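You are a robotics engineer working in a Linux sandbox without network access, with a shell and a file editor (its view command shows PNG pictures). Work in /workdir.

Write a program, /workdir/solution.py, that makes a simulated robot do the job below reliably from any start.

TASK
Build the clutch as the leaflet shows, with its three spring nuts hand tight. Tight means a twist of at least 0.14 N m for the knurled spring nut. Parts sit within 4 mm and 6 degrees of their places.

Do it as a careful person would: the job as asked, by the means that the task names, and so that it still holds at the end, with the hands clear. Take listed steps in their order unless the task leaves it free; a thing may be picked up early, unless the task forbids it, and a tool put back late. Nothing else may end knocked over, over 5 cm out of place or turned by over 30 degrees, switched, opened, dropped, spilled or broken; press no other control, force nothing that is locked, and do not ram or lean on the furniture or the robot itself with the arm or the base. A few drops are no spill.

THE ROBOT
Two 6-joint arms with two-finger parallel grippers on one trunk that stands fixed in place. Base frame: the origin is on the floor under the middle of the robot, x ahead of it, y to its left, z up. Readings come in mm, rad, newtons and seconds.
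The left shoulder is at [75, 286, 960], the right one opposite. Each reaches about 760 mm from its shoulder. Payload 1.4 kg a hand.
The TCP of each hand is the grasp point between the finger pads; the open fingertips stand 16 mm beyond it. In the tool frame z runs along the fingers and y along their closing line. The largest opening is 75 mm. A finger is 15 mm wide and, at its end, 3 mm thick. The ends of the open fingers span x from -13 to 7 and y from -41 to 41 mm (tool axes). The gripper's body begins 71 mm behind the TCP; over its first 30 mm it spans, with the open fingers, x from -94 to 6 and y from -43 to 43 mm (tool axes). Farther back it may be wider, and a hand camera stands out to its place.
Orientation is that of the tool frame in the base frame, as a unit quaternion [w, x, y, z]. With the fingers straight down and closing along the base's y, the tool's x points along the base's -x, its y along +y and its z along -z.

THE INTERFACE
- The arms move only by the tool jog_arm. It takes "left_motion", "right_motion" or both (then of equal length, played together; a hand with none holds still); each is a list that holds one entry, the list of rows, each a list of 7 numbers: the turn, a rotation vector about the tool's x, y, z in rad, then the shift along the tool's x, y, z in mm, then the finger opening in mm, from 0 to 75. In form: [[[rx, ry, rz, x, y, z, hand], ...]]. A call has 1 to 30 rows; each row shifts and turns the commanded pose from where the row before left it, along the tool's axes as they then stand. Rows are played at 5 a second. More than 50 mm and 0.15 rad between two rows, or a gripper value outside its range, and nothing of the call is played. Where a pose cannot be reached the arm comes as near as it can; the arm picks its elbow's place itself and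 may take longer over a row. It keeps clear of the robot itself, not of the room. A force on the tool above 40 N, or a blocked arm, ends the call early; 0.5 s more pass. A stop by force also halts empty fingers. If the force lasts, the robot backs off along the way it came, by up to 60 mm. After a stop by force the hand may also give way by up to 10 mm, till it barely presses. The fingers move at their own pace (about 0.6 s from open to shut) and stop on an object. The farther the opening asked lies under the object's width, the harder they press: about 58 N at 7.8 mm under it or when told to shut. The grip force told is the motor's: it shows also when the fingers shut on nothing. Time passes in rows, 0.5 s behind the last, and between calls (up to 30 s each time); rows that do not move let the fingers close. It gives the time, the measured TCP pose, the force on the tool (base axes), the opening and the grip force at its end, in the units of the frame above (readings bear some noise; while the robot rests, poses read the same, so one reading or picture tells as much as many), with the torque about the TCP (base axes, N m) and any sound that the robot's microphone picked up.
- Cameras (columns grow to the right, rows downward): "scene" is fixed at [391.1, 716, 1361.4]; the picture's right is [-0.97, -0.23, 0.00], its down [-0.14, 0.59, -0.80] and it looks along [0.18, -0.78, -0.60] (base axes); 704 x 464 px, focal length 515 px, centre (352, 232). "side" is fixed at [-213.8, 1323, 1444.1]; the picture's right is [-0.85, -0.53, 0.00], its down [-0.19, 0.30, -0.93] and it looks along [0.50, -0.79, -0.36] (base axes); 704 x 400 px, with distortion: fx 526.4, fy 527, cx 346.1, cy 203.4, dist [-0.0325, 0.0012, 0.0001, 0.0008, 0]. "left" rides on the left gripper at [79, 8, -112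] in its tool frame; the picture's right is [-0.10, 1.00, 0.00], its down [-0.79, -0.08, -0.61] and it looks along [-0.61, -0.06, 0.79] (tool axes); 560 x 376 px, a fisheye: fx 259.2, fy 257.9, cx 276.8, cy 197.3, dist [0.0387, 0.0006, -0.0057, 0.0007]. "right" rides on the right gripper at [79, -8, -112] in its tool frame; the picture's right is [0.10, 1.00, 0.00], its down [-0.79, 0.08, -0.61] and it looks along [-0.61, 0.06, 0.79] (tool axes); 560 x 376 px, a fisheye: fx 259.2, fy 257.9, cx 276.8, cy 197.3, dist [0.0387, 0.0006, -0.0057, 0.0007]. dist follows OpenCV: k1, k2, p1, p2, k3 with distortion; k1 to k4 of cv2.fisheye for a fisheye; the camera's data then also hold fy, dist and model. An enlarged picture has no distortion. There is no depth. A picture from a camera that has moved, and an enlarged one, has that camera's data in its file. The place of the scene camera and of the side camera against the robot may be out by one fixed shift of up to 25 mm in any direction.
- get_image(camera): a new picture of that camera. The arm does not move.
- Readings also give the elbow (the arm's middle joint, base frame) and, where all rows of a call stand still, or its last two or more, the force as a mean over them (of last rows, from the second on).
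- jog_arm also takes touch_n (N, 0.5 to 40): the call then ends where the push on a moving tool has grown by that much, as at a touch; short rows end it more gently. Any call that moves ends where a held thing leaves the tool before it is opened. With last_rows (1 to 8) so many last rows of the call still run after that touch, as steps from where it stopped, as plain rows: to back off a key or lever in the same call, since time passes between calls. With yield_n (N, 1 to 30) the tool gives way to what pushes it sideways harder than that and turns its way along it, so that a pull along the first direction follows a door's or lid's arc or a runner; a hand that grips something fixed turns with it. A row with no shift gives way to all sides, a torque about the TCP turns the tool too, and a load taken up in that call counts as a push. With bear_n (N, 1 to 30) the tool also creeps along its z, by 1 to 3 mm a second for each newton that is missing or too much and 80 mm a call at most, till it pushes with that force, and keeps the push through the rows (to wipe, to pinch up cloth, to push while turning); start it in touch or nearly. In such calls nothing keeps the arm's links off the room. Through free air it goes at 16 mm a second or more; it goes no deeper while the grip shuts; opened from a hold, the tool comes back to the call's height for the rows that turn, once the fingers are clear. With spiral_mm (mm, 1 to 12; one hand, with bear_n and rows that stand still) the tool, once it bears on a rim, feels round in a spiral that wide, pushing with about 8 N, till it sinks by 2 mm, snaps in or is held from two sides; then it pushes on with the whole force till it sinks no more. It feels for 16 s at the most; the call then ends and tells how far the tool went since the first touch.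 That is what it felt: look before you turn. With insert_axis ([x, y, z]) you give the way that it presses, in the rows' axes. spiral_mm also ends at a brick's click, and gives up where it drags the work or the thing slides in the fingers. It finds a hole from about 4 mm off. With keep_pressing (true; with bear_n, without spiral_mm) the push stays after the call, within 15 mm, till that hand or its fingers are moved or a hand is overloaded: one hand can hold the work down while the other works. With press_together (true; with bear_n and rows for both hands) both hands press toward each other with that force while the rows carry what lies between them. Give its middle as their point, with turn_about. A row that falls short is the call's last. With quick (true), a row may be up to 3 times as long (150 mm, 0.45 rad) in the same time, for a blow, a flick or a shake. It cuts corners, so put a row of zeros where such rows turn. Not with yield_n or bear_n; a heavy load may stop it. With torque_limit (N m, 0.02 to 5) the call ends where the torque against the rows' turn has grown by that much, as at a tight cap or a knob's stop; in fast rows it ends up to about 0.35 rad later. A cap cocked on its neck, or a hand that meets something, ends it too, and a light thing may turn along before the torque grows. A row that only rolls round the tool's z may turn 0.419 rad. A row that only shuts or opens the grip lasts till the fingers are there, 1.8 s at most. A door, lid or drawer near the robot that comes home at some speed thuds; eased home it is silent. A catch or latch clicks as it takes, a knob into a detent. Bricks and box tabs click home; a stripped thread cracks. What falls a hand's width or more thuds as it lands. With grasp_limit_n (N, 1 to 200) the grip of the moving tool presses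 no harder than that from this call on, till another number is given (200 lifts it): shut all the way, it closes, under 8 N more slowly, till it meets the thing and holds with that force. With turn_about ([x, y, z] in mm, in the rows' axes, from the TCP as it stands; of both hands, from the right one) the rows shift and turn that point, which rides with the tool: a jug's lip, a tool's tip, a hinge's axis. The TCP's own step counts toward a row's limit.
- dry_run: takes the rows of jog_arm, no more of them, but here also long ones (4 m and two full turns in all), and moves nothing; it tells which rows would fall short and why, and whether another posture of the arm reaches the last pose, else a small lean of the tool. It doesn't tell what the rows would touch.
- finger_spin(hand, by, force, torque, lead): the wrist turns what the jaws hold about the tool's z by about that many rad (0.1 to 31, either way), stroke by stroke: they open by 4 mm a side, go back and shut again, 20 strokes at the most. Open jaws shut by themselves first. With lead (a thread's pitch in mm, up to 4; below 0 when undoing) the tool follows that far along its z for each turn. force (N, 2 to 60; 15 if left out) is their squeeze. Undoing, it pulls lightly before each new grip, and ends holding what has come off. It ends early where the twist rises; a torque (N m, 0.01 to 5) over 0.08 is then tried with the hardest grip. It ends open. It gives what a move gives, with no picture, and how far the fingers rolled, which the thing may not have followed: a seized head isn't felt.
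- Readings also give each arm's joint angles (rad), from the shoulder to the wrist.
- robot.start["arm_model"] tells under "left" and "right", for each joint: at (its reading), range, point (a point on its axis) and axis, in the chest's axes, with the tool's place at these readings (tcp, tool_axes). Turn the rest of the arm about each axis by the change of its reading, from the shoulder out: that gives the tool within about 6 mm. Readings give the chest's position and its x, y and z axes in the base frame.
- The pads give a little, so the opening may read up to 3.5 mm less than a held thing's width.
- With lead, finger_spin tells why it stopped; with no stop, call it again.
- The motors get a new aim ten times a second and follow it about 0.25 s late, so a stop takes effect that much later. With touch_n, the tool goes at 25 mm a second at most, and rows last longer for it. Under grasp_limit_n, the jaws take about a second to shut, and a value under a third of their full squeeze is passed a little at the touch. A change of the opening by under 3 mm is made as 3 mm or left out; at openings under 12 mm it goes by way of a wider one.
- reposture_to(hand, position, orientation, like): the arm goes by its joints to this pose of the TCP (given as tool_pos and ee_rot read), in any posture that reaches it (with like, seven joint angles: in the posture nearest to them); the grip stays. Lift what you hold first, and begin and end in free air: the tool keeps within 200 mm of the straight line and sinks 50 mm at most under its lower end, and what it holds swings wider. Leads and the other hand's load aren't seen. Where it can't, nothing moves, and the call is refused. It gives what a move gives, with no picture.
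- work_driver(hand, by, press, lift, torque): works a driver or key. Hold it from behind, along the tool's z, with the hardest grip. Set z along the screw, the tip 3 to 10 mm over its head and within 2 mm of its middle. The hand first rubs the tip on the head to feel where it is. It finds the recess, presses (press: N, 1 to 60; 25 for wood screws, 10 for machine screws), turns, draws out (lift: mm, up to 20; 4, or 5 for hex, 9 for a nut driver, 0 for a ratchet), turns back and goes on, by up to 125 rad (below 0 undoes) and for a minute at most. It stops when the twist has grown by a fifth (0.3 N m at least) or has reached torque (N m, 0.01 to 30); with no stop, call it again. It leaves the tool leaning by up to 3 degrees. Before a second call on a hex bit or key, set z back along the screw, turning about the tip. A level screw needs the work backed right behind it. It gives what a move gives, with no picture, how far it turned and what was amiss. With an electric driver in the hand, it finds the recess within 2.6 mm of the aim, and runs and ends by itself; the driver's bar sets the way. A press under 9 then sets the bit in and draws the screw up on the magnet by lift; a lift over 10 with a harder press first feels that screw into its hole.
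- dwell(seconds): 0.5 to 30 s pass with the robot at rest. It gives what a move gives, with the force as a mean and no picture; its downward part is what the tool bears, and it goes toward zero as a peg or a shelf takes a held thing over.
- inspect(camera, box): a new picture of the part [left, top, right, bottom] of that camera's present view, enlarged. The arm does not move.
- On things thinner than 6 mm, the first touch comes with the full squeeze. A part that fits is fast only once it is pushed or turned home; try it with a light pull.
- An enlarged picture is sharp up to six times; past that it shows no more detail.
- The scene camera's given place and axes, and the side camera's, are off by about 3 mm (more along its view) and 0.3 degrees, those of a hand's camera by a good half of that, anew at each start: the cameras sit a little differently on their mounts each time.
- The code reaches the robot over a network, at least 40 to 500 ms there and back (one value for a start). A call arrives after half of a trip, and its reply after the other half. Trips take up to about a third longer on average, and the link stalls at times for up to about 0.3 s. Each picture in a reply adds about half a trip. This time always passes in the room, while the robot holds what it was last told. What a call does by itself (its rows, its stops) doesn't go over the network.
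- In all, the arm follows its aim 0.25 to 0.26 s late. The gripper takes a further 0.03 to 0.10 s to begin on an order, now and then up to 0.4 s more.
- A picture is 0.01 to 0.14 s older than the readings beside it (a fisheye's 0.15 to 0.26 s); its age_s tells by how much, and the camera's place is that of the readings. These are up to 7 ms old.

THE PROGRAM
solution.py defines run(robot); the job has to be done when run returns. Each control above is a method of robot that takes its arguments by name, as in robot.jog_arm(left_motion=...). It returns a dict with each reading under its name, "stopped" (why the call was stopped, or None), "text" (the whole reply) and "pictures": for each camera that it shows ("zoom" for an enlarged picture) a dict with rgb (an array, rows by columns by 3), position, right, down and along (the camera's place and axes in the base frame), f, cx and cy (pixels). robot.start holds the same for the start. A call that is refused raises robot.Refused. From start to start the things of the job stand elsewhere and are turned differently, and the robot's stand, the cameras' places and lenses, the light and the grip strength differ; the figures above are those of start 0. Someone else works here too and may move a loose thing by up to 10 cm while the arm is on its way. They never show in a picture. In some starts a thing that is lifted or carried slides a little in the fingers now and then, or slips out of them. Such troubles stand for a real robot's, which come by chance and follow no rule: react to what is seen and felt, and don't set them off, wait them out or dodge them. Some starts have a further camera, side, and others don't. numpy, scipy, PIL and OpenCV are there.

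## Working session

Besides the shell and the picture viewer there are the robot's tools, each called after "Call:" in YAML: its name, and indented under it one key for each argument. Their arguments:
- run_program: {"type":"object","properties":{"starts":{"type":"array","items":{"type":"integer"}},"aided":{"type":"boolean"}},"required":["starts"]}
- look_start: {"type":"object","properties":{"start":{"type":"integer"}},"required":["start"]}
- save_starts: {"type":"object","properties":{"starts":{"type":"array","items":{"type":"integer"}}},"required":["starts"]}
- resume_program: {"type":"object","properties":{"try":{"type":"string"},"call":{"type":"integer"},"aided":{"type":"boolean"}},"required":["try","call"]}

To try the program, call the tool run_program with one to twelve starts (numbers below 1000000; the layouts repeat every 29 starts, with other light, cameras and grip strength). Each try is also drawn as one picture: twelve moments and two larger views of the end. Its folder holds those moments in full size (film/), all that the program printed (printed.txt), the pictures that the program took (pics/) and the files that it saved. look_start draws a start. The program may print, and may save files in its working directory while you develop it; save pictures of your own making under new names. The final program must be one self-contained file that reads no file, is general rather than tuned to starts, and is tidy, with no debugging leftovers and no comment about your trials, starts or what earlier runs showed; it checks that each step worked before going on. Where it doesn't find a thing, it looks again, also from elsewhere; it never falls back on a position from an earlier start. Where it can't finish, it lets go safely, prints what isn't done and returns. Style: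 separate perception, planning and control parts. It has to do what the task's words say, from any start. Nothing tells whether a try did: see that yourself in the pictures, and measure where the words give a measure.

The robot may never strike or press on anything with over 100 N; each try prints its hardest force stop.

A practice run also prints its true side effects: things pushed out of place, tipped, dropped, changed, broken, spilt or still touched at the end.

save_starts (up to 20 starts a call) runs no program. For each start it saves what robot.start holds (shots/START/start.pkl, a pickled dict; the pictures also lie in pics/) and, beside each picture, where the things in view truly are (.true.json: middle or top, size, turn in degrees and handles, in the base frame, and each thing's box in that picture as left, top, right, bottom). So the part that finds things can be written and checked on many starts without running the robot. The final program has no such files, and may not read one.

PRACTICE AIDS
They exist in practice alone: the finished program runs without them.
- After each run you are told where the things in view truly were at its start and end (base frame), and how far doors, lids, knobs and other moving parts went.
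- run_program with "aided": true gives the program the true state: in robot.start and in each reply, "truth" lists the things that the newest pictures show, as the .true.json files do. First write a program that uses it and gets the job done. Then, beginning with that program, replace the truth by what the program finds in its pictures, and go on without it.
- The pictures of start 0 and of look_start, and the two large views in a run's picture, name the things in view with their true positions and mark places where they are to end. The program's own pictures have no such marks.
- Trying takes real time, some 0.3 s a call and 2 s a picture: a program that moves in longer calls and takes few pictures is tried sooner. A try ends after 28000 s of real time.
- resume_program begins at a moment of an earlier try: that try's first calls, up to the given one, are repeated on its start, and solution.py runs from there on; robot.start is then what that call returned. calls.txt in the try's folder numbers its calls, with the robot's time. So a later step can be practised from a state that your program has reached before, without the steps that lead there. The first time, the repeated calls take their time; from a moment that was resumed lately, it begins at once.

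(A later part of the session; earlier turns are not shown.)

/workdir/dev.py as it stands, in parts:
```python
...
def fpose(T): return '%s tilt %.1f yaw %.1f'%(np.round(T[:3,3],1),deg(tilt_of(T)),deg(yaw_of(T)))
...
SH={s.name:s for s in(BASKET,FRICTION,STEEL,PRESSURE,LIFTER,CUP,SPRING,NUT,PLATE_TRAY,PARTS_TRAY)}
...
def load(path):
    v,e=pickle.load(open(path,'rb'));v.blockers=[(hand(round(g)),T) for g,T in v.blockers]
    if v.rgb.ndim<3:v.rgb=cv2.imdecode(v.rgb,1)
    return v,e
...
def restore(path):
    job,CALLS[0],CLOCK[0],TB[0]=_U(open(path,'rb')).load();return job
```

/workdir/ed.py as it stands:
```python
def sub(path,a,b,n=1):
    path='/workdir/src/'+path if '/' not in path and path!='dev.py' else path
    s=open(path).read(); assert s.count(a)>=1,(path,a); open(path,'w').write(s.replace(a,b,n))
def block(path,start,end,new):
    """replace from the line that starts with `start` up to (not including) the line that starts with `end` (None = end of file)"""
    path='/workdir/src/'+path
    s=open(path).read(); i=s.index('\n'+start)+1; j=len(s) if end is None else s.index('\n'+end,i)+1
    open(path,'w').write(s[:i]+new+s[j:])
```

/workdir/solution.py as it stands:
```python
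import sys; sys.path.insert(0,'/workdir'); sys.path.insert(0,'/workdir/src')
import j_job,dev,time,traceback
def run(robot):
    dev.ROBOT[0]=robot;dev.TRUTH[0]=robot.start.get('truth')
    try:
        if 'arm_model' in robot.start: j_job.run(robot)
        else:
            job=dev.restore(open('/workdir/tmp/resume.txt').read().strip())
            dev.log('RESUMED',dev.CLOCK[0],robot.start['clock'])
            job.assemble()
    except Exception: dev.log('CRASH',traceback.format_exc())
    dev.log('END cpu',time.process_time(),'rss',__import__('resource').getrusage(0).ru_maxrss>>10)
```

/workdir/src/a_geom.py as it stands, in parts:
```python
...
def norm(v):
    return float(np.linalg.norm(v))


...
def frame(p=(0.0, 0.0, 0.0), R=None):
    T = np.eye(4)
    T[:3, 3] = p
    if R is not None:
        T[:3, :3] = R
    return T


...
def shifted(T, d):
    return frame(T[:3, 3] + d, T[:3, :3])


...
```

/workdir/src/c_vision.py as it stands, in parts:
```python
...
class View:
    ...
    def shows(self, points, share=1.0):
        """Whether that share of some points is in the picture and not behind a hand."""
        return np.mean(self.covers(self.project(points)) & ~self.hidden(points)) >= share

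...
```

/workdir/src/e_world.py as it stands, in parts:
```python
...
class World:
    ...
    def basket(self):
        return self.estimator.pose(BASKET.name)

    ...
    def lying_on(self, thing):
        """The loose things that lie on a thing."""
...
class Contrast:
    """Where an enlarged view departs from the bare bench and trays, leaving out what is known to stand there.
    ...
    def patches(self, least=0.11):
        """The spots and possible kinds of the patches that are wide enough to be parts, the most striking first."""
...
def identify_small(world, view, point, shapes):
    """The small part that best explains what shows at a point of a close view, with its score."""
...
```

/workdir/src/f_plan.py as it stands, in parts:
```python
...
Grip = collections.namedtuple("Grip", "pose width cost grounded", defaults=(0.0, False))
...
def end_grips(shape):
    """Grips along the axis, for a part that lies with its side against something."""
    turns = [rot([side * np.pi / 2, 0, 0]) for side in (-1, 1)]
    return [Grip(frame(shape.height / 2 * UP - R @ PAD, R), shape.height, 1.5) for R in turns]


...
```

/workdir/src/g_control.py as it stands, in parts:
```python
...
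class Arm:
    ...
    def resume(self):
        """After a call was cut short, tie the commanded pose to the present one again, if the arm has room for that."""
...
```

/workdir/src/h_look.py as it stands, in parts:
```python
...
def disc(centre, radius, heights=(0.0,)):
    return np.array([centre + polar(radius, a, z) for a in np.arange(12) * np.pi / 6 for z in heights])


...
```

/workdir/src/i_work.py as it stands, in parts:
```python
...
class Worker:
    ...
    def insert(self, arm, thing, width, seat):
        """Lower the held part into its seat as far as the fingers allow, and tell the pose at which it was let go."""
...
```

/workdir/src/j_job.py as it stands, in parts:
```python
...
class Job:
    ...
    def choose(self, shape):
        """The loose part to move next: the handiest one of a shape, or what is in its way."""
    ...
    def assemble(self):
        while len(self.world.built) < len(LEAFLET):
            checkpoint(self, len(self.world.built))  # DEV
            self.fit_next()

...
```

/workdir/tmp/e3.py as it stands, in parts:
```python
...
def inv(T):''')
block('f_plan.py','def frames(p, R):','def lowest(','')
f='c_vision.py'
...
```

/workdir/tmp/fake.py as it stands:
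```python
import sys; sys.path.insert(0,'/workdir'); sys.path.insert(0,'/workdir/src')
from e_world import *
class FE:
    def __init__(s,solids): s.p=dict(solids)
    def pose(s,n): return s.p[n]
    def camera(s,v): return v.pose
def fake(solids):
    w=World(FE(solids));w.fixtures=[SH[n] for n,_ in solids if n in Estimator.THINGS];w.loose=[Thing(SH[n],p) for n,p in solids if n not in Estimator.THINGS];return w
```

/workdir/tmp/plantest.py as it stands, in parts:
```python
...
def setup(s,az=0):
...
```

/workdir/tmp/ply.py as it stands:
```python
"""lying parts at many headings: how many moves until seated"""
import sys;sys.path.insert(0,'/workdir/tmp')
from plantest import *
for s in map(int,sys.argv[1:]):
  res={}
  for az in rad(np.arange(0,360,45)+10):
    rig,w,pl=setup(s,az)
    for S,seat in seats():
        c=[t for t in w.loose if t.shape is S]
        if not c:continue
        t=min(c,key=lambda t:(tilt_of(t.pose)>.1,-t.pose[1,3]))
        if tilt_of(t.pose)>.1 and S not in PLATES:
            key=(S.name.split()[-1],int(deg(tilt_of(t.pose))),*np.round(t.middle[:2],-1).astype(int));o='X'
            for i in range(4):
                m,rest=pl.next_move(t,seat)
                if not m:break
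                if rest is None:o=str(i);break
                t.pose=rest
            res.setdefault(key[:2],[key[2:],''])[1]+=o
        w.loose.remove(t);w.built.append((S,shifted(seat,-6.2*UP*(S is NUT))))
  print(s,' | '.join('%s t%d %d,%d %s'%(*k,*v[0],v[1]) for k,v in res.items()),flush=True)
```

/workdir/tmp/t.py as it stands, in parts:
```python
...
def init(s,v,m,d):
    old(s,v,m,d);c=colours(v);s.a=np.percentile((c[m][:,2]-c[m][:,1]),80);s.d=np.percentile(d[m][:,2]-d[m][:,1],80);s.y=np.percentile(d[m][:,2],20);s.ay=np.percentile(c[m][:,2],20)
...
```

```bash
cd /workdir && python3 - <<'E'
from ed import *
sub('f_plan.py','''    return [Grip(frame(shape.height / 2 * UP - R @ PAD, R), shape.height, 1.5) for R in turns]''','''    return [Grip(frame(shape.height / 2 * UP - R @ [PAD[0], 0.0, depth], R), shape.height, cost)
            for R in turns for depth, cost in ((11.0, 1.5), (17.0, 2.0))]''')
E
python3 tmp/ply.py 17 13 > tmp/pt1.txt & ls runs/026_start141/views | grep "wide\|identify_small" | head -30 | tr '\n' ' '; cat > tmp/ct.py <<'E'
import sys;sys.path.insert(0,'/workdir/tmp')
from fake import *
for p in sys.argv[1:]:
    v,e=load(p);w=fake(e['solids'])
    if 'wide' in p:print(p.split('/')[-3:][::2],[(np.round(a[:2]).astype(int).tolist(),''.join(k.name.split()[-1][0] for k in b)) for a,b in Contrast(v,w).patches() if b and v.shows(disc(a,15))] if (disc:=__import__('h_look').disc) else 0)
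    else:
        sc,t=identify_small(w,v,e['point'],[SH[n] for n in e['shapes']]);print(p.split('/')[-1],np.round(e['point']),e['shapes'],round(sc,2),t and (t.shape.name,fpose(t.pose)))
E
python3 tmp/ct.py runs/026_start141/views/0{30,41,51}_wide.pkl runs/026_start141/views/0{39,49}_identify_small.pkl 2>&1 | tail; wait; cat tmp/pt1.txt
```

```text
014_wide.pkl 030_wide.pkl 033_identify_small.pkl 034_identify_small.pkl 035_identify_small.pkl 036_identify_small.pkl 037_identify_small.pkl 038_identify_small.pkl 039_identify_small.pkl 041_wide.pkl 043_identify_small.pkl 044_identify_small.pkl 045_identify_small.pkl 046_identify_small.pkl 047_identify_small.pkl 048_identify_small.pkl 049_identify_small.pkl 051_wide.pkl 054_wide.pkl 056_identify_small.pkl 059_wide.pkl 063_wide.pkl 066_wide.pkl 068_wide.pkl 069_identify_small.pkl 070_identify_small.pkl 071_identify_small.pkl 073_wide.pkl 074_identify_small.pkl 077_wide.pkl ['026_start141', '030_wide.pkl'] [([492, -270], 's'), ([517, -339], 's'), ([466, -411], 'cn'), ([533, -378], 'cn'), ([478, -339], 'cn'), ([642, -387], 'cnl'), ([539, -299], 'cn'), ([666, -336], 'cnl'), ([517, -427], 'l'), ([711, -288], 'cnl')]
['026_start141', '041_wide.pkl'] [([418, -312], 'cn'), ([509, -190], 's'), ([419, -324], 'cn'), ([459, -233], 'cnl'), ([610, -243], 'cnl'), ([627, -201], 'cnl'), ([627, -286], 'l'), ([670, -304], 'l')]
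['026_start141', '051_wide.pkl'] [([517, -424], 'cnl')]
039_identify_small.pkl [ 711. -288.  757.] ['spring cup', 'knurled spring nut', 'clutch lifter'] 0.3 ('clutch lifter', '[ 700.8 -277.2  751.5] tilt 75.3 yaw -45.2')
049_identify_small.pkl [ 670. -304.  757.] ['clutch lifter'] 0.32 ('clutch lifter', '[ 669.4 -287.2  751.6] tilt 83.6 yaw -92.7')
17 nut t90 540,-110 110X111X
13 cup t83 430,-160 10001101
```

```bash
cd /workdir && cat > tmp/main_solution.py <<'E'
import sys; sys.path.insert(0,'/workdir'); sys.path.insert(0,'/workdir/src')
import j_job,dev,time,traceback,os
from j_job import *
DROPS={906:[(FRICTION,.25),(STEEL,.55),(FRICTION,.7),(PRESSURE,.5)],907:[(FRICTION,.5),(STEEL,.8),(LIFTER,.5),(CUP,.6),(SPRING,.5),(NUT,.5)]}
def harness(todo):
    play=Arm.play
    def wrapped(self,commands,openings=None,**k):
        if todo and self.load is todo[0][0] and sys._getframe(1).f_code.co_name=='travel' and len(commands)>8 and self.rig.world.followed and norm((self.rig.world.part-self.rig.world.basket)[:2,3])>100:
            i=int(todo.pop(0)[1]*(len(commands)-4));openings=[0.]*i+[self.gap+12]*3+[0.]*(len(commands)-i-3);dev.log('TROUBLE (harness drop)')
            commands=commands+commands[-1:]*3;openings+=[0.]*3
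        return play(self,commands,openings,**k)
    Arm.play=wrapped;init=Job.__init__
    def init2(s,r):init(s,r);s.rig.world=s.world
    Job.__init__=init2
def run(robot):
    dev.ROBOT[0]=robot;dev.TRUTH[0]=robot.start.get('truth');n=int(os.getcwd().split('start')[-1])
    if n in DROPS:harness(DROPS[n])
    try:
        if 'arm_model' in robot.start: j_job.run(robot)
        else:
            job=dev.restore(open('/workdir/tmp/resume.txt').read().strip())
            dev.log('RESUMED',dev.CLOCK[0],robot.start['clock'])
            job.assemble()
    except Exception: dev.log('CRASH',traceback.format_exc())
    dev.log('END cpu',time.process_time(),'rss',__import__('resource').getrusage(0).ru_maxrss>>10)
E
cp tmp/main_solution.py solution.py; python3 -c "import solution" && mkdir -p bak/v2 && cp src/*.py bak/v2/ && AZ=1 python3 tmp/plantest.py q 25 0 && python3 - <<'E'
import sys;sys.path.insert(0,'/workdir/tmp')
from plantest import *
import j_job
rig,w,pl=setup(0,1)
print([len(w.lying_on(t)) for t in w.loose])
a,b=w.loose[0],w.loose[1];a.pose=shifted(b.pose,[40,10,2.2]);print(w.lying_on(a),[t.shape.name for t in w.lying_on(b)])
J=j_job.Job.__new__(j_job.Job);J.world=w;J.lost=None
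print(J.choose(FRICTION) is a,fpose(J.choose(STEEL).pose),fpose(b.pose))
E
```

```text
25 3s lif r c0.8 p0/0 a-105/-4 o13 z0 ->t0
0 4s nut r c2.3 p20/0 a-37/0 o13 z9 ->t90
[0, 0, 0, 0, 0, 0, 0, 0, 0, 0, 0, 0, 0, 0, 0]
[] ['friction plate']
True [654. 131. 758.] tilt 0.0 yaw -89.0 [501. 278. 758.] tilt 0.0 yaw -89.0
```

Call:
run_program:
  starts: [116,120,125,130,133,141,129,117,136,144,906,907]
  aided: true

```text
start 116: the program ran to its end; ended at 3021 s after 1761 calls; force stops 0; side effects: none; picture: runs/029_start116/film.png
truly, at the start (base frame, mm): clutch basket middle [604.0, -52.0, 786.0], turned -95.0 degrees; friction plate middle [504.0, 128.0, 760.0], turned -89.0 degrees; steel plate middle [501.0, 278.0, 759.0], turned -89.0 degrees; friction plate middle [651.0, 281.0, 760.0], turned -89.0 degrees; steel plate middle [654.0, 131.0, 759.0], turned -89.0 degrees; friction plate middle [670.0, -240.0, 760.0], turned -90.0 degrees; clutch lifter middle [564.0, -283.0, 759.0], turned -17.0 degrees; pressure plate middle [670.0, -390.0, 770.0], turned -90.0 degrees; spring cup middle [524.0, -173.0, 760.0], turned 66.0 degrees; clutch spring middle [456.0, -143.0, 748.0], turned 37.0 degrees; spring cup middle [534.0, -380.0, 760.0], turned -122.0 degrees; clutch spring middle [451.0, -310.0, 765.0], turned -150.0 degrees; spring cup middle [580.0, -326.0, 760.0], turned -173.0 degrees; clutch spring middle [486.0, -374.0, 765.0], turned -10.0 degrees; knurled spring nut middle [441.0, -275.0, 749.0], turned 91.0 degrees; knurled spring nut middle [583.0, -415.0, 755.0], turned -15.0 degrees
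truly, at the end (base frame, mm): clutch basket middle [603.0, -52.0, 786.0], turned -95.0 degrees; friction plate middle [603.0, -54.0, 788.0], turned -50.0 degrees; steel plate middle [605.0, -53.0, 786.0], turned -70.0 degrees; friction plate middle [605.0, -52.0, 783.0], turned -95.0 degrees; steel plate middle [603.0, -52.0, 791.0], turned -71.0 degrees; friction plate middle [603.0, -52.0, 793.0], turned -141.0 degrees; clutch lifter middle [604.0, -52.0, 794.0], turned 46.0 degrees; pressure plate middle [603.0, -52.0, 807.0], turned -96.0 degrees; spring cup middle [627.0, -54.0, 800.0], turned 83.0 degrees; clutch spring middle [588.0, -71.0, 806.0], turned -129.0 degrees; spring cup middle [589.0, -72.0, 800.0], turned -86.0 degrees; clutch spring middle [627.0, -53.0, 806.0], turned -132.0 degrees; spring cup middle [592.0, -30.0, 799.0], turned 156.0 degrees; clutch spring middle [591.0, -30.0, 806.0], turned 4.0 degrees; knurled spring nut middle [441.0, -275.0, 749.0], turned 91.0 degrees; knurled spring nut middle [627.0, -54.0, 829.0], turned 50.0 degrees
Not done, as the knurled spring nut could not be fitted. Not fitted: 1 x knurled spring nut

start 120: the program ran to its end; ended at 1577 s after 1278 calls; force stops 0; side effects: none; picture: runs/029_start120/film.png
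truly, at the start (base frame, mm): clutch basket middle [665.0, 45.0, 786.0], turned -82.0 degrees; friction plate middle [524.0, 228.0, 760.0], turned -89.0 degrees; steel plate middle [521.0, 378.0, 759.0], turned -89.0 degrees; friction plate middle [671.0, 381.0, 760.0], turned -89.0 degrees; steel plate middle [674.0, 231.0, 759.0], turned -89.0 degrees; friction plate middle [670.0, -140.0, 760.0], turned -90.0 degrees; clutch lifter middle [558.0, -274.0, 759.0], turned -108.0 degrees; pressure plate middle [696.0, -321.0, 766.0], turned 65.0 degrees; spring cup middle [488.0, -49.0, 751.0], turned 9.0 degrees; clutch spring middle [433.0, -134.0, 748.0], turned 90.0 degrees; spring cup middle [485.0, -161.0, 760.0], turned -5.0 degrees; clutch spring middle [541.0, -167.0, 765.0], turned 154.0 degrees; spring cup middle [452.0, -318.0, 760.0], turned -28.0 degrees; clutch spring middle [585.0, -350.0, 765.0], turned 155.0 degrees; knurled spring nut middle [553.0, -126.0, 755.0], turned 119.0 degrees; knurled spring nut middle [537.0, -342.0, 755.0], turned 172.0 degrees
truly, at the end (base frame, mm): clutch basket middle [665.0, 45.0, 786.0], turned -82.0 degrees; friction plate middle [666.0, 46.0, 789.0], turned -37.0 degrees; steel plate middle [664.0, 46.0, 786.0], turned 158.0 degrees; friction plate middle [665.0, 46.0, 784.0], turned -172.0 degrees; steel plate middle [665.0, 46.0, 791.0], turned -57.0 degrees; friction plate middle [666.0, 44.0, 794.0], turned -37.0 degrees; clutch lifter middle [665.0, 46.0, 794.0], turned -50.0 degrees; pressure plate middle [666.0, 44.0, 808.0], turned 39.0 degrees; spring cup middle [657.0, 20.0, 818.0], turned 25.0 degrees; clutch spring middle [433.0, -134.0, 748.0], turned 90.0 degrees; spring cup middle [689.0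, 48.0, 800.0], turned 23.0 degrees; clutch spring middle [541.0, -167.0, 765.0], turned 154.0 degrees; spring cup middle [651.0, 63.0, 800.0], turned -16.0 degrees; clutch spring middle [585.0, -350.0, 765.0], turned 155.0 degrees; knurled spring nut middle [553.0, -126.0, 755.0], turned 119.0 degrees; knurled spring nut middle [537.0, -342.0, 755.0], turned 172.0 degrees
Not done, as no spring cup was found. Not fitted: 1 x spring cup, 3 x clutch spring, 3 x knurled spring nut

start 125: the program ran to its end; ended at 4008 s after 2711 calls; force stops 0; side effects: none; picture: runs/029_start125/film.png
truly, at the start (base frame, mm): clutch basket middle [488.0, 106.0, 786.0], turned 19.0 degrees; friction plate middle [365.0, 295.0, 760.0], turned -89.0 degrees; steel plate middle [362.0, 445.0, 759.0], turned -89.0 degrees; friction plate middle [512.0, 448.0, 760.0], turned -89.0 degrees; steel plate middle [515.0, 298.0, 759.0], turned -89.0 degrees; friction plate middle [520.0, -90.0, 760.0], turned -90.0 degrees; clutch lifter middle [338.0, -177.0, 759.0], turned 18.0 degrees; pressure plate middle [509.0, -227.0, 770.0], turned -71.0 degrees; spring cup middle [374.0, -41.0, 760.0], turned 81.0 degrees; clutch spring middle [418.0, -26.0, 765.0], turned -114.0 degrees; spring cup middle [410.0, -125.0, 760.0], turned -90.0 degrees; clutch spring middle [394.0, -295.0, 765.0], turned 96.0 degrees; spring cup middle [330.0, -107.0, 760.0], turned -139.0 degrees; clutch spring middle [281.0, -288.0, 748.0], turned 90.0 degrees; knurled spring nut middle [379.0, -79.0, 755.0], turned -99.0 degrees; knurled spring nut middle [381.0, -228.0, 755.0], turned -86.0 degrees
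truly, at the end (base frame, mm): clutch basket middle [488.0, 106.0, 786.0], turned 19.0 degrees; friction plate middle [488.0, 105.0, 788.0], turned -26.0 degrees; steel plate middle [489.0, 106.0, 786.0], turned -174.0 degrees; friction plate middle [487.0, 106.0, 783.0], turned -162.0 degrees; steel plate middle [488.0, 105.0, 791.0], turned 174.0 degrees; friction plate middle [488.0, 105.0, 793.0], turned -116.0 degrees; clutch lifter middle [488.0, 106.0, 794.0], turned 17.0 degrees; pressure plate middle [488.0, 106.0, 807.0], turned 18.0 degrees; spring cup middle [480.0, 128.0, 800.0], turned 88.0 degrees; clutch spring middle [473.0, 87.0, 806.0], turned -101.0 degrees; spring cup middle [512.0, 101.0, 799.0], turned -61.0 degrees; clutch spring middle [479.0, 128.0, 806.0], turned 128.0 degrees; spring cup middle [472.0, 87.0, 800.0], turned -61.0 degrees; clutch spring middle [511.0, 101.0, 806.0], turned -136.0 degrees; knurled spring nut middle [480.0, 129.0, 829.0], turned -67.0 degrees; knurled spring nut middle [512.0, 101.0, 828.0], turned -139.0 degrees

start 130: the program ran to its end; ended at 2126 s after 1256 calls; force stops 0; side effects: none; picture: runs/029_start130/film.png
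truly, at the start (base frame, mm): clutch basket middle [531.0, 114.0, 786.0], turned -176.0 degrees; friction plate middle [470.0, 290.0, 760.0], turned -90.0 degrees; steel plate middle [470.0, 440.0, 759.0], turned -90.0 degrees; friction plate middle [620.0, 440.0, 760.0], turned -90.0 degrees; steel plate middle [620.0, 290.0, 759.0], turned -90.0 degrees; friction plate middle [620.0, -70.0, 760.0], turned -83.0 degrees; clutch lifter middle [440.0, -170.0, 759.0], turned 56.0 degrees; pressure plate middle [652.0, -224.0, 770.0], turned -20.0 degrees; spring cup middle [476.0, -46.0, 760.0], turned 178.0 degrees; clutch spring middle [404.0, -29.0, 765.0], turned -156.0 degrees; spring cup middle [441.0, -226.0, 760.0], turned 38.0 degrees; clutch spring middle [527.0, -138.0, 765.0], turned 175.0 degrees; spring cup middle [544.0, -286.0, 760.0], turned -23.0 degrees; clutch spring middle [529.0, -103.0, 765.0], turned -84.0 degrees; knurled spring nut middle [404.0, -89.0, 755.0], turned 26.0 degrees; knurled spring nut middle [490.0, -168.0, 755.0], turned -161.0 degrees
truly, at the end (base frame, mm): clutch basket middle [531.0, 114.0, 786.0], turned -176.0 degrees; friction plate middle [531.0, 114.0, 788.0], turned -41.0 degrees; steel plate middle [530.0, 114.0, 786.0], turned -176.0 degrees; friction plate middle [532.0, 115.0, 783.0], turned -176.0 degrees; steel plate middle [531.0, 115.0, 791.0], turned -32.0 degrees; friction plate middle [531.0, 115.0, 793.0], turned -87.0 degrees; clutch lifter middle [532.0, 114.0, 794.0], turned 80.0 degrees; pressure plate middle [531.0, 116.0, 807.0], turned 64.0 degrees; spring cup middle [533.0, 91.0, 800.0], turned 169.0 degrees; clutch spring middle [533.0, 91.0, 806.0], turned -153.0 degrees; spring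 cup middle [551.0, 129.0, 800.0], turned 58.0 degrees; clutch spring middle [551.0, 129.0, 806.0], turned 176.0 degrees; spring cup middle [509.0, 126.0, 800.0], turned -11.0 degrees; clutch spring middle [509.0, 126.0, 806.0], turned -69.0 degrees; knurled spring nut middle [533.0, 90.0, 829.0], turned 83.0 degrees; knurled spring nut middle [551.0, 128.0, 829.0], turned -152.0 degrees

start 133: the program ran to its end; ended at 3265 s after 2237 calls; force stops 0; side effects: none; picture: runs/029_start133/film.png
truly, at the start (base frame, mm): clutch basket middle [624.0, 0.0, 786.0], turned -94.0 degrees; friction plate middle [520.0, 190.0, 760.0], turned -90.0 degrees; steel plate middle [520.0, 340.0, 759.0], turned -90.0 degrees; friction plate middle [670.0, 340.0, 760.0], turned -90.0 degrees; steel plate middle [670.0, 190.0, 759.0], turned -90.0 degrees; friction plate middle [670.0, -190.0, 760.0], turned -90.0 degrees; clutch lifter middle [569.0, -396.0, 759.0], turned 164.0 degrees; pressure plate middle [670.0, -340.0, 770.0], turned -90.0 degrees; spring cup middle [560.0, -165.0, 760.0], turned -90.0 degrees; clutch spring middle [451.0, -148.0, 765.0], turned -122.0 degrees; spring cup middle [502.0, -312.0, 760.0], turned 78.0 degrees; clutch spring middle [489.0, -219.0, 765.0], turned -143.0 degrees; spring cup middle [565.0, -317.0, 760.0], turned 6.0 degrees; clutch spring middle [502.0, -357.0, 765.0], turned 139.0 degrees; knurled spring nut middle [536.0, -111.0, 749.0], turned 179.0 degrees; knurled spring nut middle [464.0, -353.0, 755.0], turned -82.0 degrees
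truly, at the end (base frame, mm): clutch basket middle [624.0, 0.0, 786.0], turned -95.0 degrees; friction plate middle [624.0, -1.0, 788.0], turned -50.0 degrees; steel plate middle [624.0, -2.0, 786.0], turned 132.0 degrees; friction plate middle [624.0, -1.0, 783.0], turned 175.0 degrees; steel plate middle [623.0, -1.0, 791.0], turned -71.0 degrees; friction plate middle [624.0, -1.0, 793.0], turned -50.0 degrees; clutch lifter middle [623.0, 0.0, 794.0], turned -132.0 degrees; pressure plate middle [624.0, -2.0, 807.0], turned -96.0 degrees; spring cup middle [648.0, -3.0, 800.0], turned -87.0 degrees; clutch spring middle [648.0, -2.0, 806.0], turned -137.0 degrees; spring cup middle [613.0, 20.0, 800.0], turned 137.0 degrees; clutch spring middle [613.0, 21.0, 806.0], turned -133.0 degrees; spring cup middle [610.0, -21.0, 799.0], turned 26.0 degrees; clutch spring middle [609.0, -21.0, 806.0], turned 159.0 degrees; knurled spring nut middle [614.0, 21.0, 828.0], turned 3.0 degrees; knurled spring nut middle [648.0, -2.0, 829.0], turned -44.0 degrees

start 141: the program ran to its end; ended at 2454 s after 1369 calls; force stops 0; side effects: none; picture: runs/029_start141/film.png
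truly, at the start (base frame, mm): clutch basket middle [648.0, -47.0, 786.0], turned 105.0 degrees; friction plate middle [520.0, 140.0, 760.0], turned -90.0 degrees; steel plate middle [520.0, 290.0, 759.0], turned -90.0 degrees; friction plate middle [670.0, 290.0, 760.0], turned -90.0 degrees; steel plate middle [670.0, 140.0, 759.0], turned -90.0 degrees; friction plate middle [670.0, -240.0, 760.0], turned -90.0 degrees; clutch lifter middle [520.0, -420.0, 759.0], turned -90.0 degrees; pressure plate middle [646.0, -361.0, 766.0], turned 177.0 degrees; spring cup middle [421.0, -318.0, 751.0], turned 95.0 degrees; clutch spring middle [511.0, -190.0, 765.0], turned 89.0 degrees; spring cup middle [476.0, -400.0, 760.0], turned -159.0 degrees; clutch spring middle [495.0, -268.0, 765.0], turned 141.0 degrees; spring cup middle [537.0, -296.0, 760.0], turned -32.0 degrees; clutch spring middle [520.0, -335.0, 765.0], turned -90.0 degrees; knurled spring nut middle [462.0, -231.0, 755.0], turned 178.0 degrees; knurled spring nut middle [536.0, -373.0, 755.0], turned 24.0 degrees
truly, at the end (base frame, mm): clutch basket middle [648.0, -47.0, 786.0], turned 105.0 degrees; friction plate middle [649.0, -47.0, 788.0], turned -120.0 degrees; steel plate middle [648.0, -47.0, 786.0], turned -27.0 degrees; friction plate middle [649.0, -46.0, 783.0], turned -75.0 degrees; steel plate middle [647.0, -46.0, 791.0], turned -73.0 degrees; friction plate middle [648.0, -48.0, 793.0], turned -120.0 degrees; clutch lifter middle [648.0, -47.0, 794.0], turned -154.0 degrees; pressure plate middle [648.0, -47.0, 807.0], turned -135.0 degrees; spring cup middle [654.0, -23.0, 799.0], turned 35.0 degrees; clutch spring middle [626.0, -54.0, 806.0], turned 86.0 degrees; spring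 cup middle [665.0, -64.0, 800.0], turned -153.0 degrees; clutch spring middle [665.0, -64.0, 806.0], turned -177.0 degrees; spring cup middle [625.0, -54.0, 800.0], turned -8.0 degrees; clutch spring middle [653.0, -23.0, 806.0], turned -56.0 degrees; knurled spring nut middle [625.0, -53.0, 829.0], turned -178.0 degrees; knurled spring nut middle [654.0, -24.0, 828.0], turned -42.0 degrees

start 129: the program ran to its end; ended at 2414 s after 1413 calls; force stops 0; side effects: none; picture: runs/029_start129/film.png
truly, at the start (base frame, mm): clutch basket middle [551.0, -44.0, 786.0], turned -14.0 degrees; friction plate middle [470.0, 140.0, 760.0], turned -90.0 degrees; steel plate middle [470.0, 290.0, 759.0], turned -90.0 degrees; friction plate middle [620.0, 290.0, 760.0], turned -90.0 degrees; steel plate middle [620.0, 140.0, 759.0], turned -90.0 degrees; friction plate middle [619.0, -240.0, 760.0], turned -88.0 degrees; clutch lifter middle [446.0, -399.0, 759.0], turned -72.0 degrees; pressure plate middle [624.0, -365.0, 770.0], turned -18.0 degrees; spring cup middle [430.0, -158.0, 751.0], turned -21.0 degrees; clutch spring middle [468.0, -221.0, 765.0], turned -88.0 degrees; spring cup middle [527.0, -259.0, 760.0], turned 108.0 degrees; clutch spring middle [525.0, -321.0, 765.0], turned -69.0 degrees; spring cup middle [461.0, -442.0, 760.0], turned -138.0 degrees; clutch spring middle [527.0, -423.0, 765.0], turned 49.0 degrees; knurled spring nut middle [503.0, -192.0, 755.0], turned 6.0 degrees; knurled spring nut middle [478.0, -358.0, 755.0], turned 76.0 degrees
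truly, at the end (base frame, mm): clutch basket middle [551.0, -44.0, 786.0], turned -14.0 degrees; friction plate middle [551.0, -46.0, 788.0], turned -149.0 degrees; steel plate middle [551.0, -45.0, 786.0], turned 178.0 degrees; friction plate middle [551.0, -45.0, 783.0], turned 166.0 degrees; steel plate middle [550.0, -44.0, 791.0], turned -62.0 degrees; friction plate middle [551.0, -45.0, 793.0], turned -149.0 degrees; clutch lifter middle [551.0, -44.0, 794.0], turned -46.0 degrees; pressure plate middle [550.0, -45.0, 807.0], turned -14.0 degrees; spring cup middle [568.0, -62.0, 799.0], turned -176.0 degrees; clutch spring middle [555.0, -22.0, 806.0], turned -76.0 degrees; spring cup middle [556.0, -21.0, 800.0], turned 129.0 degrees; clutch spring middle [528.0, -51.0, 806.0], turned -31.0 degrees; spring cup middle [528.0, -51.0, 800.0], turned -104.0 degrees; clutch spring middle [567.0, -61.0, 806.0], turned 95.0 degrees; knurled spring nut middle [557.0, -21.0, 829.0], turned -12.0 degrees; knurled spring nut middle [528.0, -51.0, 828.0], turned 53.0 degrees

start 117: the program ran to its end; ended at 2953 s after 1517 calls; force stops 0; side effects: none; picture: runs/029_start117/film.png
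truly, at the start (base frame, mm): clutch basket middle [593.0, -15.0, 786.0], turned 83.0 degrees; friction plate middle [452.0, 199.0, 760.0], turned -91.0 degrees; steel plate middle [456.0, 349.0, 759.0], turned -91.0 degrees; friction plate middle [606.0, 345.0, 760.0], turned -91.0 degrees; steel plate middle [602.0, 195.0, 759.0], turned -91.0 degrees; friction plate middle [620.0, -190.0, 760.0], turned -90.0 degrees; clutch lifter middle [486.0, -275.0, 759.0], turned -14.0 degrees; pressure plate middle [649.0, -342.0, 767.0], turned -56.0 degrees; spring cup middle [510.0, -165.0, 760.0], turned -90.0 degrees; clutch spring middle [468.0, -98.0, 748.0], turned 180.0 degrees; spring cup middle [510.0, -225.0, 760.0], turned -90.0 degrees; clutch spring middle [402.0, -290.0, 765.0], turned 107.0 degrees; spring cup middle [531.0, -289.0, 760.0], turned -177.0 degrees; clutch spring middle [511.0, -396.0, 765.0], turned 71.0 degrees; knurled spring nut middle [405.0, -159.0, 755.0], turned 37.0 degrees; knurled spring nut middle [418.0, -222.0, 755.0], turned -123.0 degrees
truly, at the end (base frame, mm): clutch basket middle [603.0, -27.0, 786.0], turned 108.0 degrees; friction plate middle [603.0, -26.0, 788.0], turned -117.0 degrees; steel plate middle [603.0, -26.0, 786.0], turned -157.0 degrees; friction plate middle [603.0, -27.0, 783.0], turned -162.0 degrees; steel plate middle [603.0, -26.0, 791.0], turned -49.0 degrees; friction plate middle [603.0, -26.0, 793.0], turned -73.0 degrees; clutch lifter middle [603.0, -27.0, 794.0], turned -5.0 degrees; pressure plate middle [604.0, -27.0, 807.0], turned -13.0 degrees; spring cup middle [580.0, -35.0, 800.0], turned -53.0 degrees; clutch spring middle [607.0, -3.0, 806.0], turned -12.0 degrees; spring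 cup middle [621.0, -43.0, 800.0], turned -2.0 degrees; clutch spring middle [581.0, -35.0, 806.0], turned 163.0 degrees; spring cup middle [608.0, -3.0, 799.0], turned -140.0 degrees; clutch spring middle [621.0, -43.0, 806.0], turned 116.0 degrees; knurled spring nut middle [580.0, -34.0, 829.0], turned 45.0 degrees; knurled spring nut middle [608.0, -4.0, 828.0], turned -167.0 degrees
Not done, as no knurled spring nut was found. Not fitted: 1 x knurled spring nut

start 136: the program ran to its end; ended at 2306 s after 1376 calls; force stops 0; side effects: none; picture: runs/029_start136/film.png
truly, at the start (base frame, mm): clutch basket middle [595.0, 60.0, 786.0], turned -81.0 degrees; friction plate middle [470.0, 240.0, 760.0], turned -90.0 degrees; steel plate middle [470.0, 390.0, 759.0], turned -90.0 degrees; friction plate middle [620.0, 390.0, 760.0], turned -90.0 degrees; steel plate middle [620.0, 240.0, 759.0], turned -90.0 degrees; friction plate middle [620.0, -140.0, 760.0], turned -90.0 degrees; clutch lifter middle [443.0, -303.0, 759.0], turned 59.0 degrees; pressure plate middle [625.0, -316.0, 770.0], turned -165.0 degrees; spring cup middle [444.0, -43.0, 751.0], turned -179.0 degrees; clutch spring middle [376.0, -219.0, 748.0], turned -88.0 degrees; spring cup middle [489.0, -192.0, 760.0], turned 43.0 degrees; clutch spring middle [516.0, -306.0, 765.0], turned 31.0 degrees; spring cup middle [510.0, -235.0, 760.0], turned -90.0 degrees; clutch spring middle [468.0, -249.0, 765.0], turned 22.0 degrees; knurled spring nut middle [503.0, -59.0, 749.0], turned -180.0 degrees; knurled spring nut middle [430.0, -175.0, 755.0], turned -90.0 degrees
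truly, at the end (base frame, mm): clutch basket middle [595.0, 60.0, 786.0], turned -81.0 degrees; friction plate middle [594.0, 60.0, 788.0], turned -170.0 degrees; steel plate middle [594.0, 60.0, 786.0], turned -69.0 degrees; friction plate middle [595.0, 59.0, 783.0], turned -171.0 degrees; steel plate middle [594.0, 59.0, 791.0], turned -69.0 degrees; friction plate middle [594.0, 60.0, 793.0], turned -125.0 degrees; clutch lifter middle [595.0, 60.0, 794.0], turned 127.0 degrees; pressure plate middle [595.0, 61.0, 807.0], turned -81.0 degrees; spring cup middle [586.0, 38.0, 799.0], turned 149.0 degrees; clutch spring middle [585.0, 37.0, 806.0], turned -172.0 degrees; spring cup middle [618.0, 64.0, 800.0], turned 75.0 degrees; clutch spring middle [579.0, 79.0, 806.0], turned 62.0 degrees; spring cup middle [579.0, 79.0, 799.0], turned -111.0 degrees; clutch spring middle [618.0, 65.0, 806.0], turned 49.0 degrees; knurled spring nut middle [618.0, 64.0, 829.0], turned 144.0 degrees; knurled spring nut middle [580.0, 79.0, 828.0], turned -140.0 degrees

start 144: the program ran to its end; ended at 2183 s after 1411 calls; force stops 0; side effects: none; picture: runs/029_start144/film.png
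truly, at the start (base frame, mm): clutch basket middle [506.0, -11.0, 786.0], turned -85.0 degrees; friction plate middle [456.0, 190.0, 760.0], turned -93.0 degrees; steel plate middle [464.0, 339.0, 759.0], turned -93.0 degrees; friction plate middle [614.0, 332.0, 760.0], turned -93.0 degrees; steel plate middle [606.0, 182.0, 759.0], turned -93.0 degrees; friction plate middle [620.0, -190.0, 760.0], turned -90.0 degrees; clutch lifter middle [536.0, -397.0, 759.0], turned -54.0 degrees; pressure plate middle [620.0, -340.0, 770.0], turned -90.0 degrees; spring cup middle [372.0, -178.0, 751.0], turned -86.0 degrees; clutch spring middle [534.0, -184.0, 765.0], turned 93.0 degrees; spring cup middle [498.0, -323.0, 760.0], turned 74.0 degrees; clutch spring middle [470.0, -225.0, 765.0], turned -90.0 degrees; spring cup middle [430.0, -362.0, 760.0], turned -82.0 degrees; clutch spring middle [503.0, -240.0, 765.0], turned 102.0 degrees; knurled spring nut middle [430.0, -165.0, 755.0], turned -90.0 degrees; knurled spring nut middle [538.0, -312.0, 755.0], turned -10.0 degrees
truly, at the end (base frame, mm): clutch basket middle [506.0, -11.0, 786.0], turned -85.0 degrees; friction plate middle [506.0, -11.0, 788.0], turned 140.0 degrees; steel plate middle [506.0, -11.0, 786.0], turned 179.0 degrees; friction plate middle [507.0, -12.0, 783.0], turned -175.0 degrees; steel plate middle [507.0, -12.0, 791.0], turned -73.0 degrees; friction plate middle [507.0, -11.0, 793.0], turned -130.0 degrees; clutch lifter middle [506.0, -11.0, 794.0], turned 21.0 degrees; pressure plate middle [506.0, -12.0, 807.0], turned -84.0 degrees; spring cup middle [496.0, -33.0, 799.0], turned 160.0 degrees; clutch spring middle [496.0, -34.0, 806.0], turned 31.0 degrees; spring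 cup middle [530.0, -8.0, 800.0], turned 106.0 degrees; clutch spring middle [530.0, -8.0, 806.0], turned -74.0 degrees; spring cup middle [492.0, 9.0, 800.0], turned 12.0 degrees; clutch spring middle [492.0, 9.0, 806.0], turned 109.0 degrees; knurled spring nut middle [530.0, -9.0, 829.0], turned -50.0 degrees; knurled spring nut middle [493.0, 9.0, 829.0], turned -16.0 degrees

start 906: the program ran to its end; ended at 488 s after 329 calls; force stops 0; side effects: none; picture: runs/029_start906/film.png
truly, at the start (base frame, mm): clutch basket middle [593.0, -57.0, 786.0], turned -170.0 degrees; friction plate middle [457.0, 126.0, 760.0], turned -91.0 degrees; steel plate middle [461.0, 276.0, 759.0], turned -91.0 degrees; friction plate middle [611.0, 272.0, 760.0], turned -91.0 degrees; steel plate middle [607.0, 122.0, 759.0], turned -91.0 degrees; friction plate middle [620.0, -240.0, 760.0], turned -90.0 degrees; clutch lifter middle [412.0, -371.0, 759.0], turned -110.0 degrees; pressure plate middle [631.0, -446.0, 766.0], turned 71.0 degrees; spring cup middle [510.0, -215.0, 760.0], turned -90.0 degrees; clutch spring middle [434.0, -161.0, 756.0], turned 45.0 degrees; spring cup middle [441.0, -262.0, 760.0], turned 129.0 degrees; clutch spring middle [477.0, -399.0, 765.0], turned -115.0 degrees; spring cup middle [432.0, -428.0, 760.0], turned 29.0 degrees; clutch spring middle [491.0, -349.0, 765.0], turned -124.0 degrees; knurled spring nut middle [430.0, -215.0, 755.0], turned -90.0 degrees; knurled spring nut middle [526.0, -398.0, 755.0], turned -12.0 degrees
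truly, at the end (base frame, mm): clutch basket middle [593.0, -57.0, 786.0], turned -170.0 degrees; friction plate middle [535.0, 3.0, 780.0], turned -166.0 degrees; steel plate middle [573.0, 144.0, 760.0], turned -74.0 degrees; friction plate middle [594.0, -57.0, 784.0], turned -80.0 degrees; steel plate middle [607.0, 122.0, 759.0], turned -92.0 degrees; friction plate middle [620.0, -240.0, 760.0], turned -90.0 degrees; clutch lifter middle [412.0, -371.0, 759.0], turned -110.0 degrees; pressure plate middle [631.0, -446.0, 766.0], turned 71.0 degrees; spring cup middle [510.0, -215.0, 760.0], turned -90.0 degrees; clutch spring middle [434.0, -161.0, 756.0], turned 45.0 degrees; spring cup middle [441.0, -262.0, 760.0], turned 129.0 degrees; clutch spring middle [477.0, -399.0, 765.0], turned -115.0 degrees; spring cup middle [432.0, -428.0, 760.0], turned 29.0 degrees; clutch spring middle [491.0, -349.0, 765.0], turned -124.0 degrees; knurled spring nut middle [430.0, -215.0, 755.0], turned -90.0 degrees; knurled spring nut middle [526.0, -398.0, 755.0], turned -12.0 degrees
Not done, as the friction plate could not be fitted. Not fitted: 2 x friction plate, 1 x steel plate, 1 x clutch lifter, 1 x pressure plate, 3 x spring cup, 3 x clutch spring, 3 x knurled spring nut

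start 907: the program ran to its end; ended at 1357 s after 897 calls; force stops 0; side effects: none; picture: runs/029_start907/film.png
truly, at the start (base frame, mm): clutch basket middle [581.0, -2.0, 786.0], turned -157.0 degrees; friction plate middle [471.0, 198.0, 760.0], turned -90.0 degrees; steel plate middle [471.0, 348.0, 759.0], turned -90.0 degrees; friction plate middle [621.0, 348.0, 760.0], turned -90.0 degrees; steel plate middle [621.0, 198.0, 759.0], turned -90.0 degrees; friction plate middle [607.0, -198.0, 760.0], turned -91.0 degrees; clutch lifter middle [452.0, -285.0, 759.0], turned -25.0 degrees; pressure plate middle [606.0, -399.0, 767.0], turned 78.0 degrees; spring cup middle [462.0, -157.0, 760.0], turned 135.0 degrees; clutch spring middle [412.0, -190.0, 765.0], turned -55.0 degrees; spring cup middle [403.0, -331.0, 760.0], turned 88.0 degrees; clutch spring middle [515.0, -375.0, 765.0], turned 65.0 degrees; spring cup middle [495.0, -321.0, 760.0], turned 90.0 degrees; clutch spring middle [442.0, -329.0, 765.0], turned -16.0 degrees; knurled spring nut middle [419.0, -131.0, 755.0], turned 180.0 degrees; knurled spring nut middle [404.0, -376.0, 755.0], turned 140.0 degrees
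truly, at the end (base frame, mm): clutch basket middle [581.0, -2.0, 786.0], turned -157.0 degrees; friction plate middle [580.0, -4.0, 803.0], turned -158.0 degrees; steel plate middle [581.0, 84.0, 778.0], turned -172.0 degrees; friction plate middle [582.0, -3.0, 784.0], turned -157.0 degrees; steel plate middle [622.0, 198.0, 759.0], turned -90.0 degrees; friction plate middle [579.0, -4.0, 806.0], turned -157.0 degrees; clutch lifter middle [452.0, -285.0, 759.0], turned -25.0 degrees; pressure plate middle [606.0, -399.0, 767.0], turned 78.0 degrees; spring cup middle [462.0, -157.0, 760.0], turned 135.0 degrees; clutch spring middle [412.0, -190.0, 765.0], turned -55.0 degrees; spring cup middle [403.0, -331.0, 760.0], turned 88.0 degrees; clutch spring middle [515.0, -375.0, 765.0], turned 65.0 degrees; spring cup middle [495.0, -321.0, 760.0], turned 90.0 degrees; clutch spring middle [442.0, -329.0, 765.0], turned -16.0 degrees; knurled spring nut middle [419.0, -131.0, 755.0], turned 180.0 degrees; knurled spring nut middle [404.0, -376.0, 755.0], turned 140.0 degrees
Not done, as no friction plate was found. Not fitted: 2 x friction plate, 1 x steel plate, 1 x clutch lifter, 1 x pressure plate, 3 x spring cup, 3 x clutch spring, 3 x knurled spring nut
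```

```bash
cd /workdir
./T 029 | cut -c1-640
```

```text
029_start116 cp 15 3020 cpu 189.31 rss 218 | [14]1854s TIGHT False x2; [15]2342s setdown; [15]2350s nut is no longer where it was; [15]2384s setdown; [15]2392s nut is no longer where it was; [15]2435s setdown; [15]2443s nut is no longer where it was; [15]2477s setdown; [15]2485s nut is no longer where it was; [15]2520s setdown; [15]2528s nut is no longer where it was; [15]2567s setdown; [15]2575s nut is no longer where it was; [15]2609s setdown
029_start117 cp 15 2952 cpu 218.39 rss 240 | [15]2563s TIGHT False; [15]2563s a nut has come off its stud; [15]2941s no nut was found
029_start120 cp 9 1576 cpu 143.97 rss 244 | [5]401s lifter cannot be seated as it sits in hand; [6]532s right hand has no place to look from; [9]858s BLOCKED x6; [9]1061s cup does not go in; [9]1085s cup is no longer where it was; [9]1221s BLOCKED x2; [9]1281s cup is not in its seat; [9]1571s no cup was found
029_start125 cp 15 4007 cpu 244.93 rss 231 | [-]147s SURVEYED missing ['spring']; [6]638s part in hand cannot be lined up; [6]773s BLOCKED x2; [6]880s part in hand cannot be lined up x12; [9]2566s BLOCKED; [12]2775s setdown
029_start129 cp 15 2414 cpu 126.20 rss 234 | [7]667s cup is no longer where it was
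029_start130 cp 15 2126 cpu 127.23 rss 234 | 
029_start133 cp 15 3264 cpu 151.15 rss 233 | [5]465s BLOCKED; [6]508s pressure cannot be seated as it sits in hand; [6]636s part in hand cannot be lined up x6; [15]3059s TIGHT False
029_start136 cp 15 2305 cpu 142.70 rss 234 | [1]189s steel slipped out of left hand; [3]358s steel slipped out of left hand; [6]653s part in hand cannot be lined up; [8]876s BLOCKED; [12]1142s setdown
029_start141 cp 15 2454 cpu 133.70 rss 234 | [5]426s setdown; [9]777s setdown
029_start144 cp 15 2182 cpu 151.91 rss 237 | [10]778s spring is no longer where it was; [15]1782s BLOCKED x5
029_start906 cp 2 488 cpu 150.91 rss 234 | [0]178s (harness drop); [0]197s friction is not in its seat; [1]326s (harness drop); [2]370s (harness drop); [2]388s friction has not gone home; [2]392s friction cannot be gripped x15; [2]480s friction could not be fitted
029_start907 cp 2 1356 cpu 475.23 rss 254 | [0]152s (harness drop); [0]170s friction is not in its seat; [1]293s (harness drop); [2]373s friction is not in its seat; [2]686s right arm was stopped x2; [2]882s friction is not in its seat; [2]1340s no friction was found
```

```bash
cd /workdir && W=200 ./S runs/029_start117 15 | grep -v "felt\|nut q\|  stroke \|lined" | head -32 | cut -c1-200; grep "basket q" runs/029_start117/log.txt | awk '$6<0.55 || /SLIP|UNSEEN/' | head -8 | cut -c1-140
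```

```text
2012 c1099 CHECKPOINT 15
2032 c1109 MOVE knurled spring nut [ 418.  -220.6  749. ] tilt 0.0 yaw -0.0 right cost 0.47 pitch 50 rest False
2048 c1117   lower -0.2,0.2,-20.0/0 0.3,0.1,-14.6/-0 0.3,0.6,-9.4/-0 1.0,0.8,-3.8/-1 0.5,0.3,0.1/-1 turn [ 0.1 -0.4 -0.1]
2048 c1118   TRUTH before grip (array([ 0.6, -0.2, -0.5]), 'tilt', 0, 'believed 0', 'z', [749.0, 762.0], 'yaw', -123.0)
2050 c1119 grip 18.00 expected 18.30 False
2053 c1121 in hand [-0.8 -0.1 -0.6] [ 0.2 -0.5 -0.2]
2053 c1121 placing [ 20.8 -12.   88.2] tilt 0.0 yaw -40.0 pitch 49 cost 0.24
2092 c1148   lower 0.3,0.1,-8.9/-2 -0.0,0.2,-7.6/-0 -0.2,-0.2,-5.6/1 -0.8,-0.3,-3.1/2 -0.8,-0.6,-2.9/4 -0.4,-0.9,-2.6/5 -0.1,0.2,-0.4/4 turn [-0.3  0.3  0.1]
2092 c1149   TRUTH lowered (array([-0.4,  0. ,  0.9]), 'tilt', 0, 'believed 0', 'z', [828.0, 841.0], 'yaw', -85.0)
2095 c1150 release [ 20.2 -12.3  87.5] tilt 0.3 yaw -79.6
2102 c1156 seated ['#433', '#434'] 0.71(88,t1) 0.72(88,t1) [ 20.9 -12.   87.9] tilt 0.5 yaw -79.6
2102 c1157   TRUTH seated (array([-0.4, -0.2,  0.3]), 'tilt', 0, 'believed 0', 'z', [828.0, 841.0], 'yaw', -125.0)
2102 c1157 strokes right pitch 50 stroke 90
2125 c1171   lower -0.7,0.3,-20.9/-2 -0.2,0.2,-16.7/-2 -0.4,0.4,-12.1/-1 0.8,0.5,-6.0/-2 -0.9,-0.5,-6.5/3 0.3,0.3,-0.3/1 turn [-0.1  0.2 -0.1]
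2333 c1210   TRUTH run down (array([ 0.5, -8.2, -5.4]), 'tilt', 0, 'believed 0', 'z', [822.0, 835.0], 'yaw', -101.0)
2363 c1226   tighten [0.04 0.29 0.18 0.25 0.15] idle [ 0.04  0.05  0.03  0.04 -0.  ]
2363 c1227   TRUTH tightened (array([ 0.5, -8.2, -6.4]), 'tilt', 0, 'believed 0', 'z', [822.0, 835.0], 'yaw', -142.0)
2381 c1236   tighten [0.12 0.11 0.11 0.18 0.17] idle [ 0.04  0.05  0.03  0.04 -0.  ]
2381 c1237   TRUTH tightened (array([ 0.5, -8.2, -6.4]), 'tilt', 0, 'believed 0', 'z', [822.0, 835.0], 'yaw', -144.0)
2397 c1245   tighten [0.17 0.14 0.16 0.17 0.16] idle [ 0.04  0.05  0.03  0.04 -0.  ]
2397 c1246   TRUTH tightened (array([ 0.5, -8.2, -6.4]), 'tilt', 0, 'believed 0', 'z', [822.0, 835.0], 'yaw', -155.0)
2413 c1254   tighten [0.02 0.18 0.1  0.13 0.22] idle [ 0.04  0.05  0.03  0.04 -0.  ]
2413 c1255   TRUTH tightened (array([ 0.5, -8.2, -6.4]), 'tilt', 0, 'believed 0', 'z', [822.0, 835.0], 'yaw', -158.0)
2428 c1263   tighten [0.01 0.15 0.07 0.08 0.11] idle [ 0.04  0.05  0.03  0.04 -0.  ]
2428 c1264   TRUTH tightened (array([ 0.5, -8.2, -6.4]), 'tilt', 0, 'believed 0', 'z', [822.0, 835.0], 'yaw', -159.0)
2445 c1272   tighten [-0.05  0.17  0.13 -0.01  0.25] idle [ 0.04  0.05  0.03  0.04 -0.  ]
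2445 c1273   TRUTH tightened (array([ 0.5, -8.2, -6.4]), 'tilt', 0, 'believed 0', 'z', [822.0, 835.0], 'yaw', -161.0)
2461 c1281   tighten [-0.08  0.11  0.09  0.05  0.15] idle [ 0.04  0.05  0.03  0.04 -0.  ]
2461 c1282   TRUTH tightened (array([ 0.5, -8.2, -6.4]), 'tilt', 0, 'believed 0', 'z', [822.0, 835.0], 'yaw', -162.0)
2478 c1291   tighten [0.03 0.19 0.14 0.06 0.08] idle [ 0.04  0.05  0.03  0.04 -0.  ]
2478 c1292   TRUTH tightened (array([ 0.5, -8.2, -6.4]), 'tilt', 0, 'believed 0', 'z', [822.0, 835.0], 'yaw', -163.0)
2494 c1300   tighten [-0.    0.11  0.15  0.05  0.2 ] idle [ 0.04  0.05  0.03  0.04 -0.  ]
2552 c1333 #441 left basket q 0.29 437 innov [ 1.8  1.8 -0. ] [ 0.1 -0.2  0.2] UNSEEN
2552 c1334 #442 right basket q 0.34 465 innov [  8.5 -11.5   3.1] [ 0.1 -0.7  0.6] UNSEEN
2557 c1336 #443 left basket q 0.29 495 innov [2.7 0.3 1.8] [-0.1 -0.   0.2] UNSEEN
2557 c1337 #444 right basket q 0.24 483 innov [-0.1  0.9 -0.3] [-0.  0.  0.] UNSEEN
2563 c1339 #445 left basket q 0.28 461 innov [-0.3  0.4  0. ] [-0.1  0.   0. ] UNSEEN
2563 c1340 #446 right basket q 0.26 436 innov [-0.8  0.  -0.4] [ 0.1  0.1 -0.1] UNSEEN
2573 c1343 #447 left basket q 0.29 446 innov [-0.2 -0.2  0.4] [-0.1 -0.1 -0.1] UNSEEN
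2584 c1347 #448 right basket q 0.22 496 innov [-0.7  1.3  0.1] [ 0.1  0.1 -0. ] UNSEEN
```

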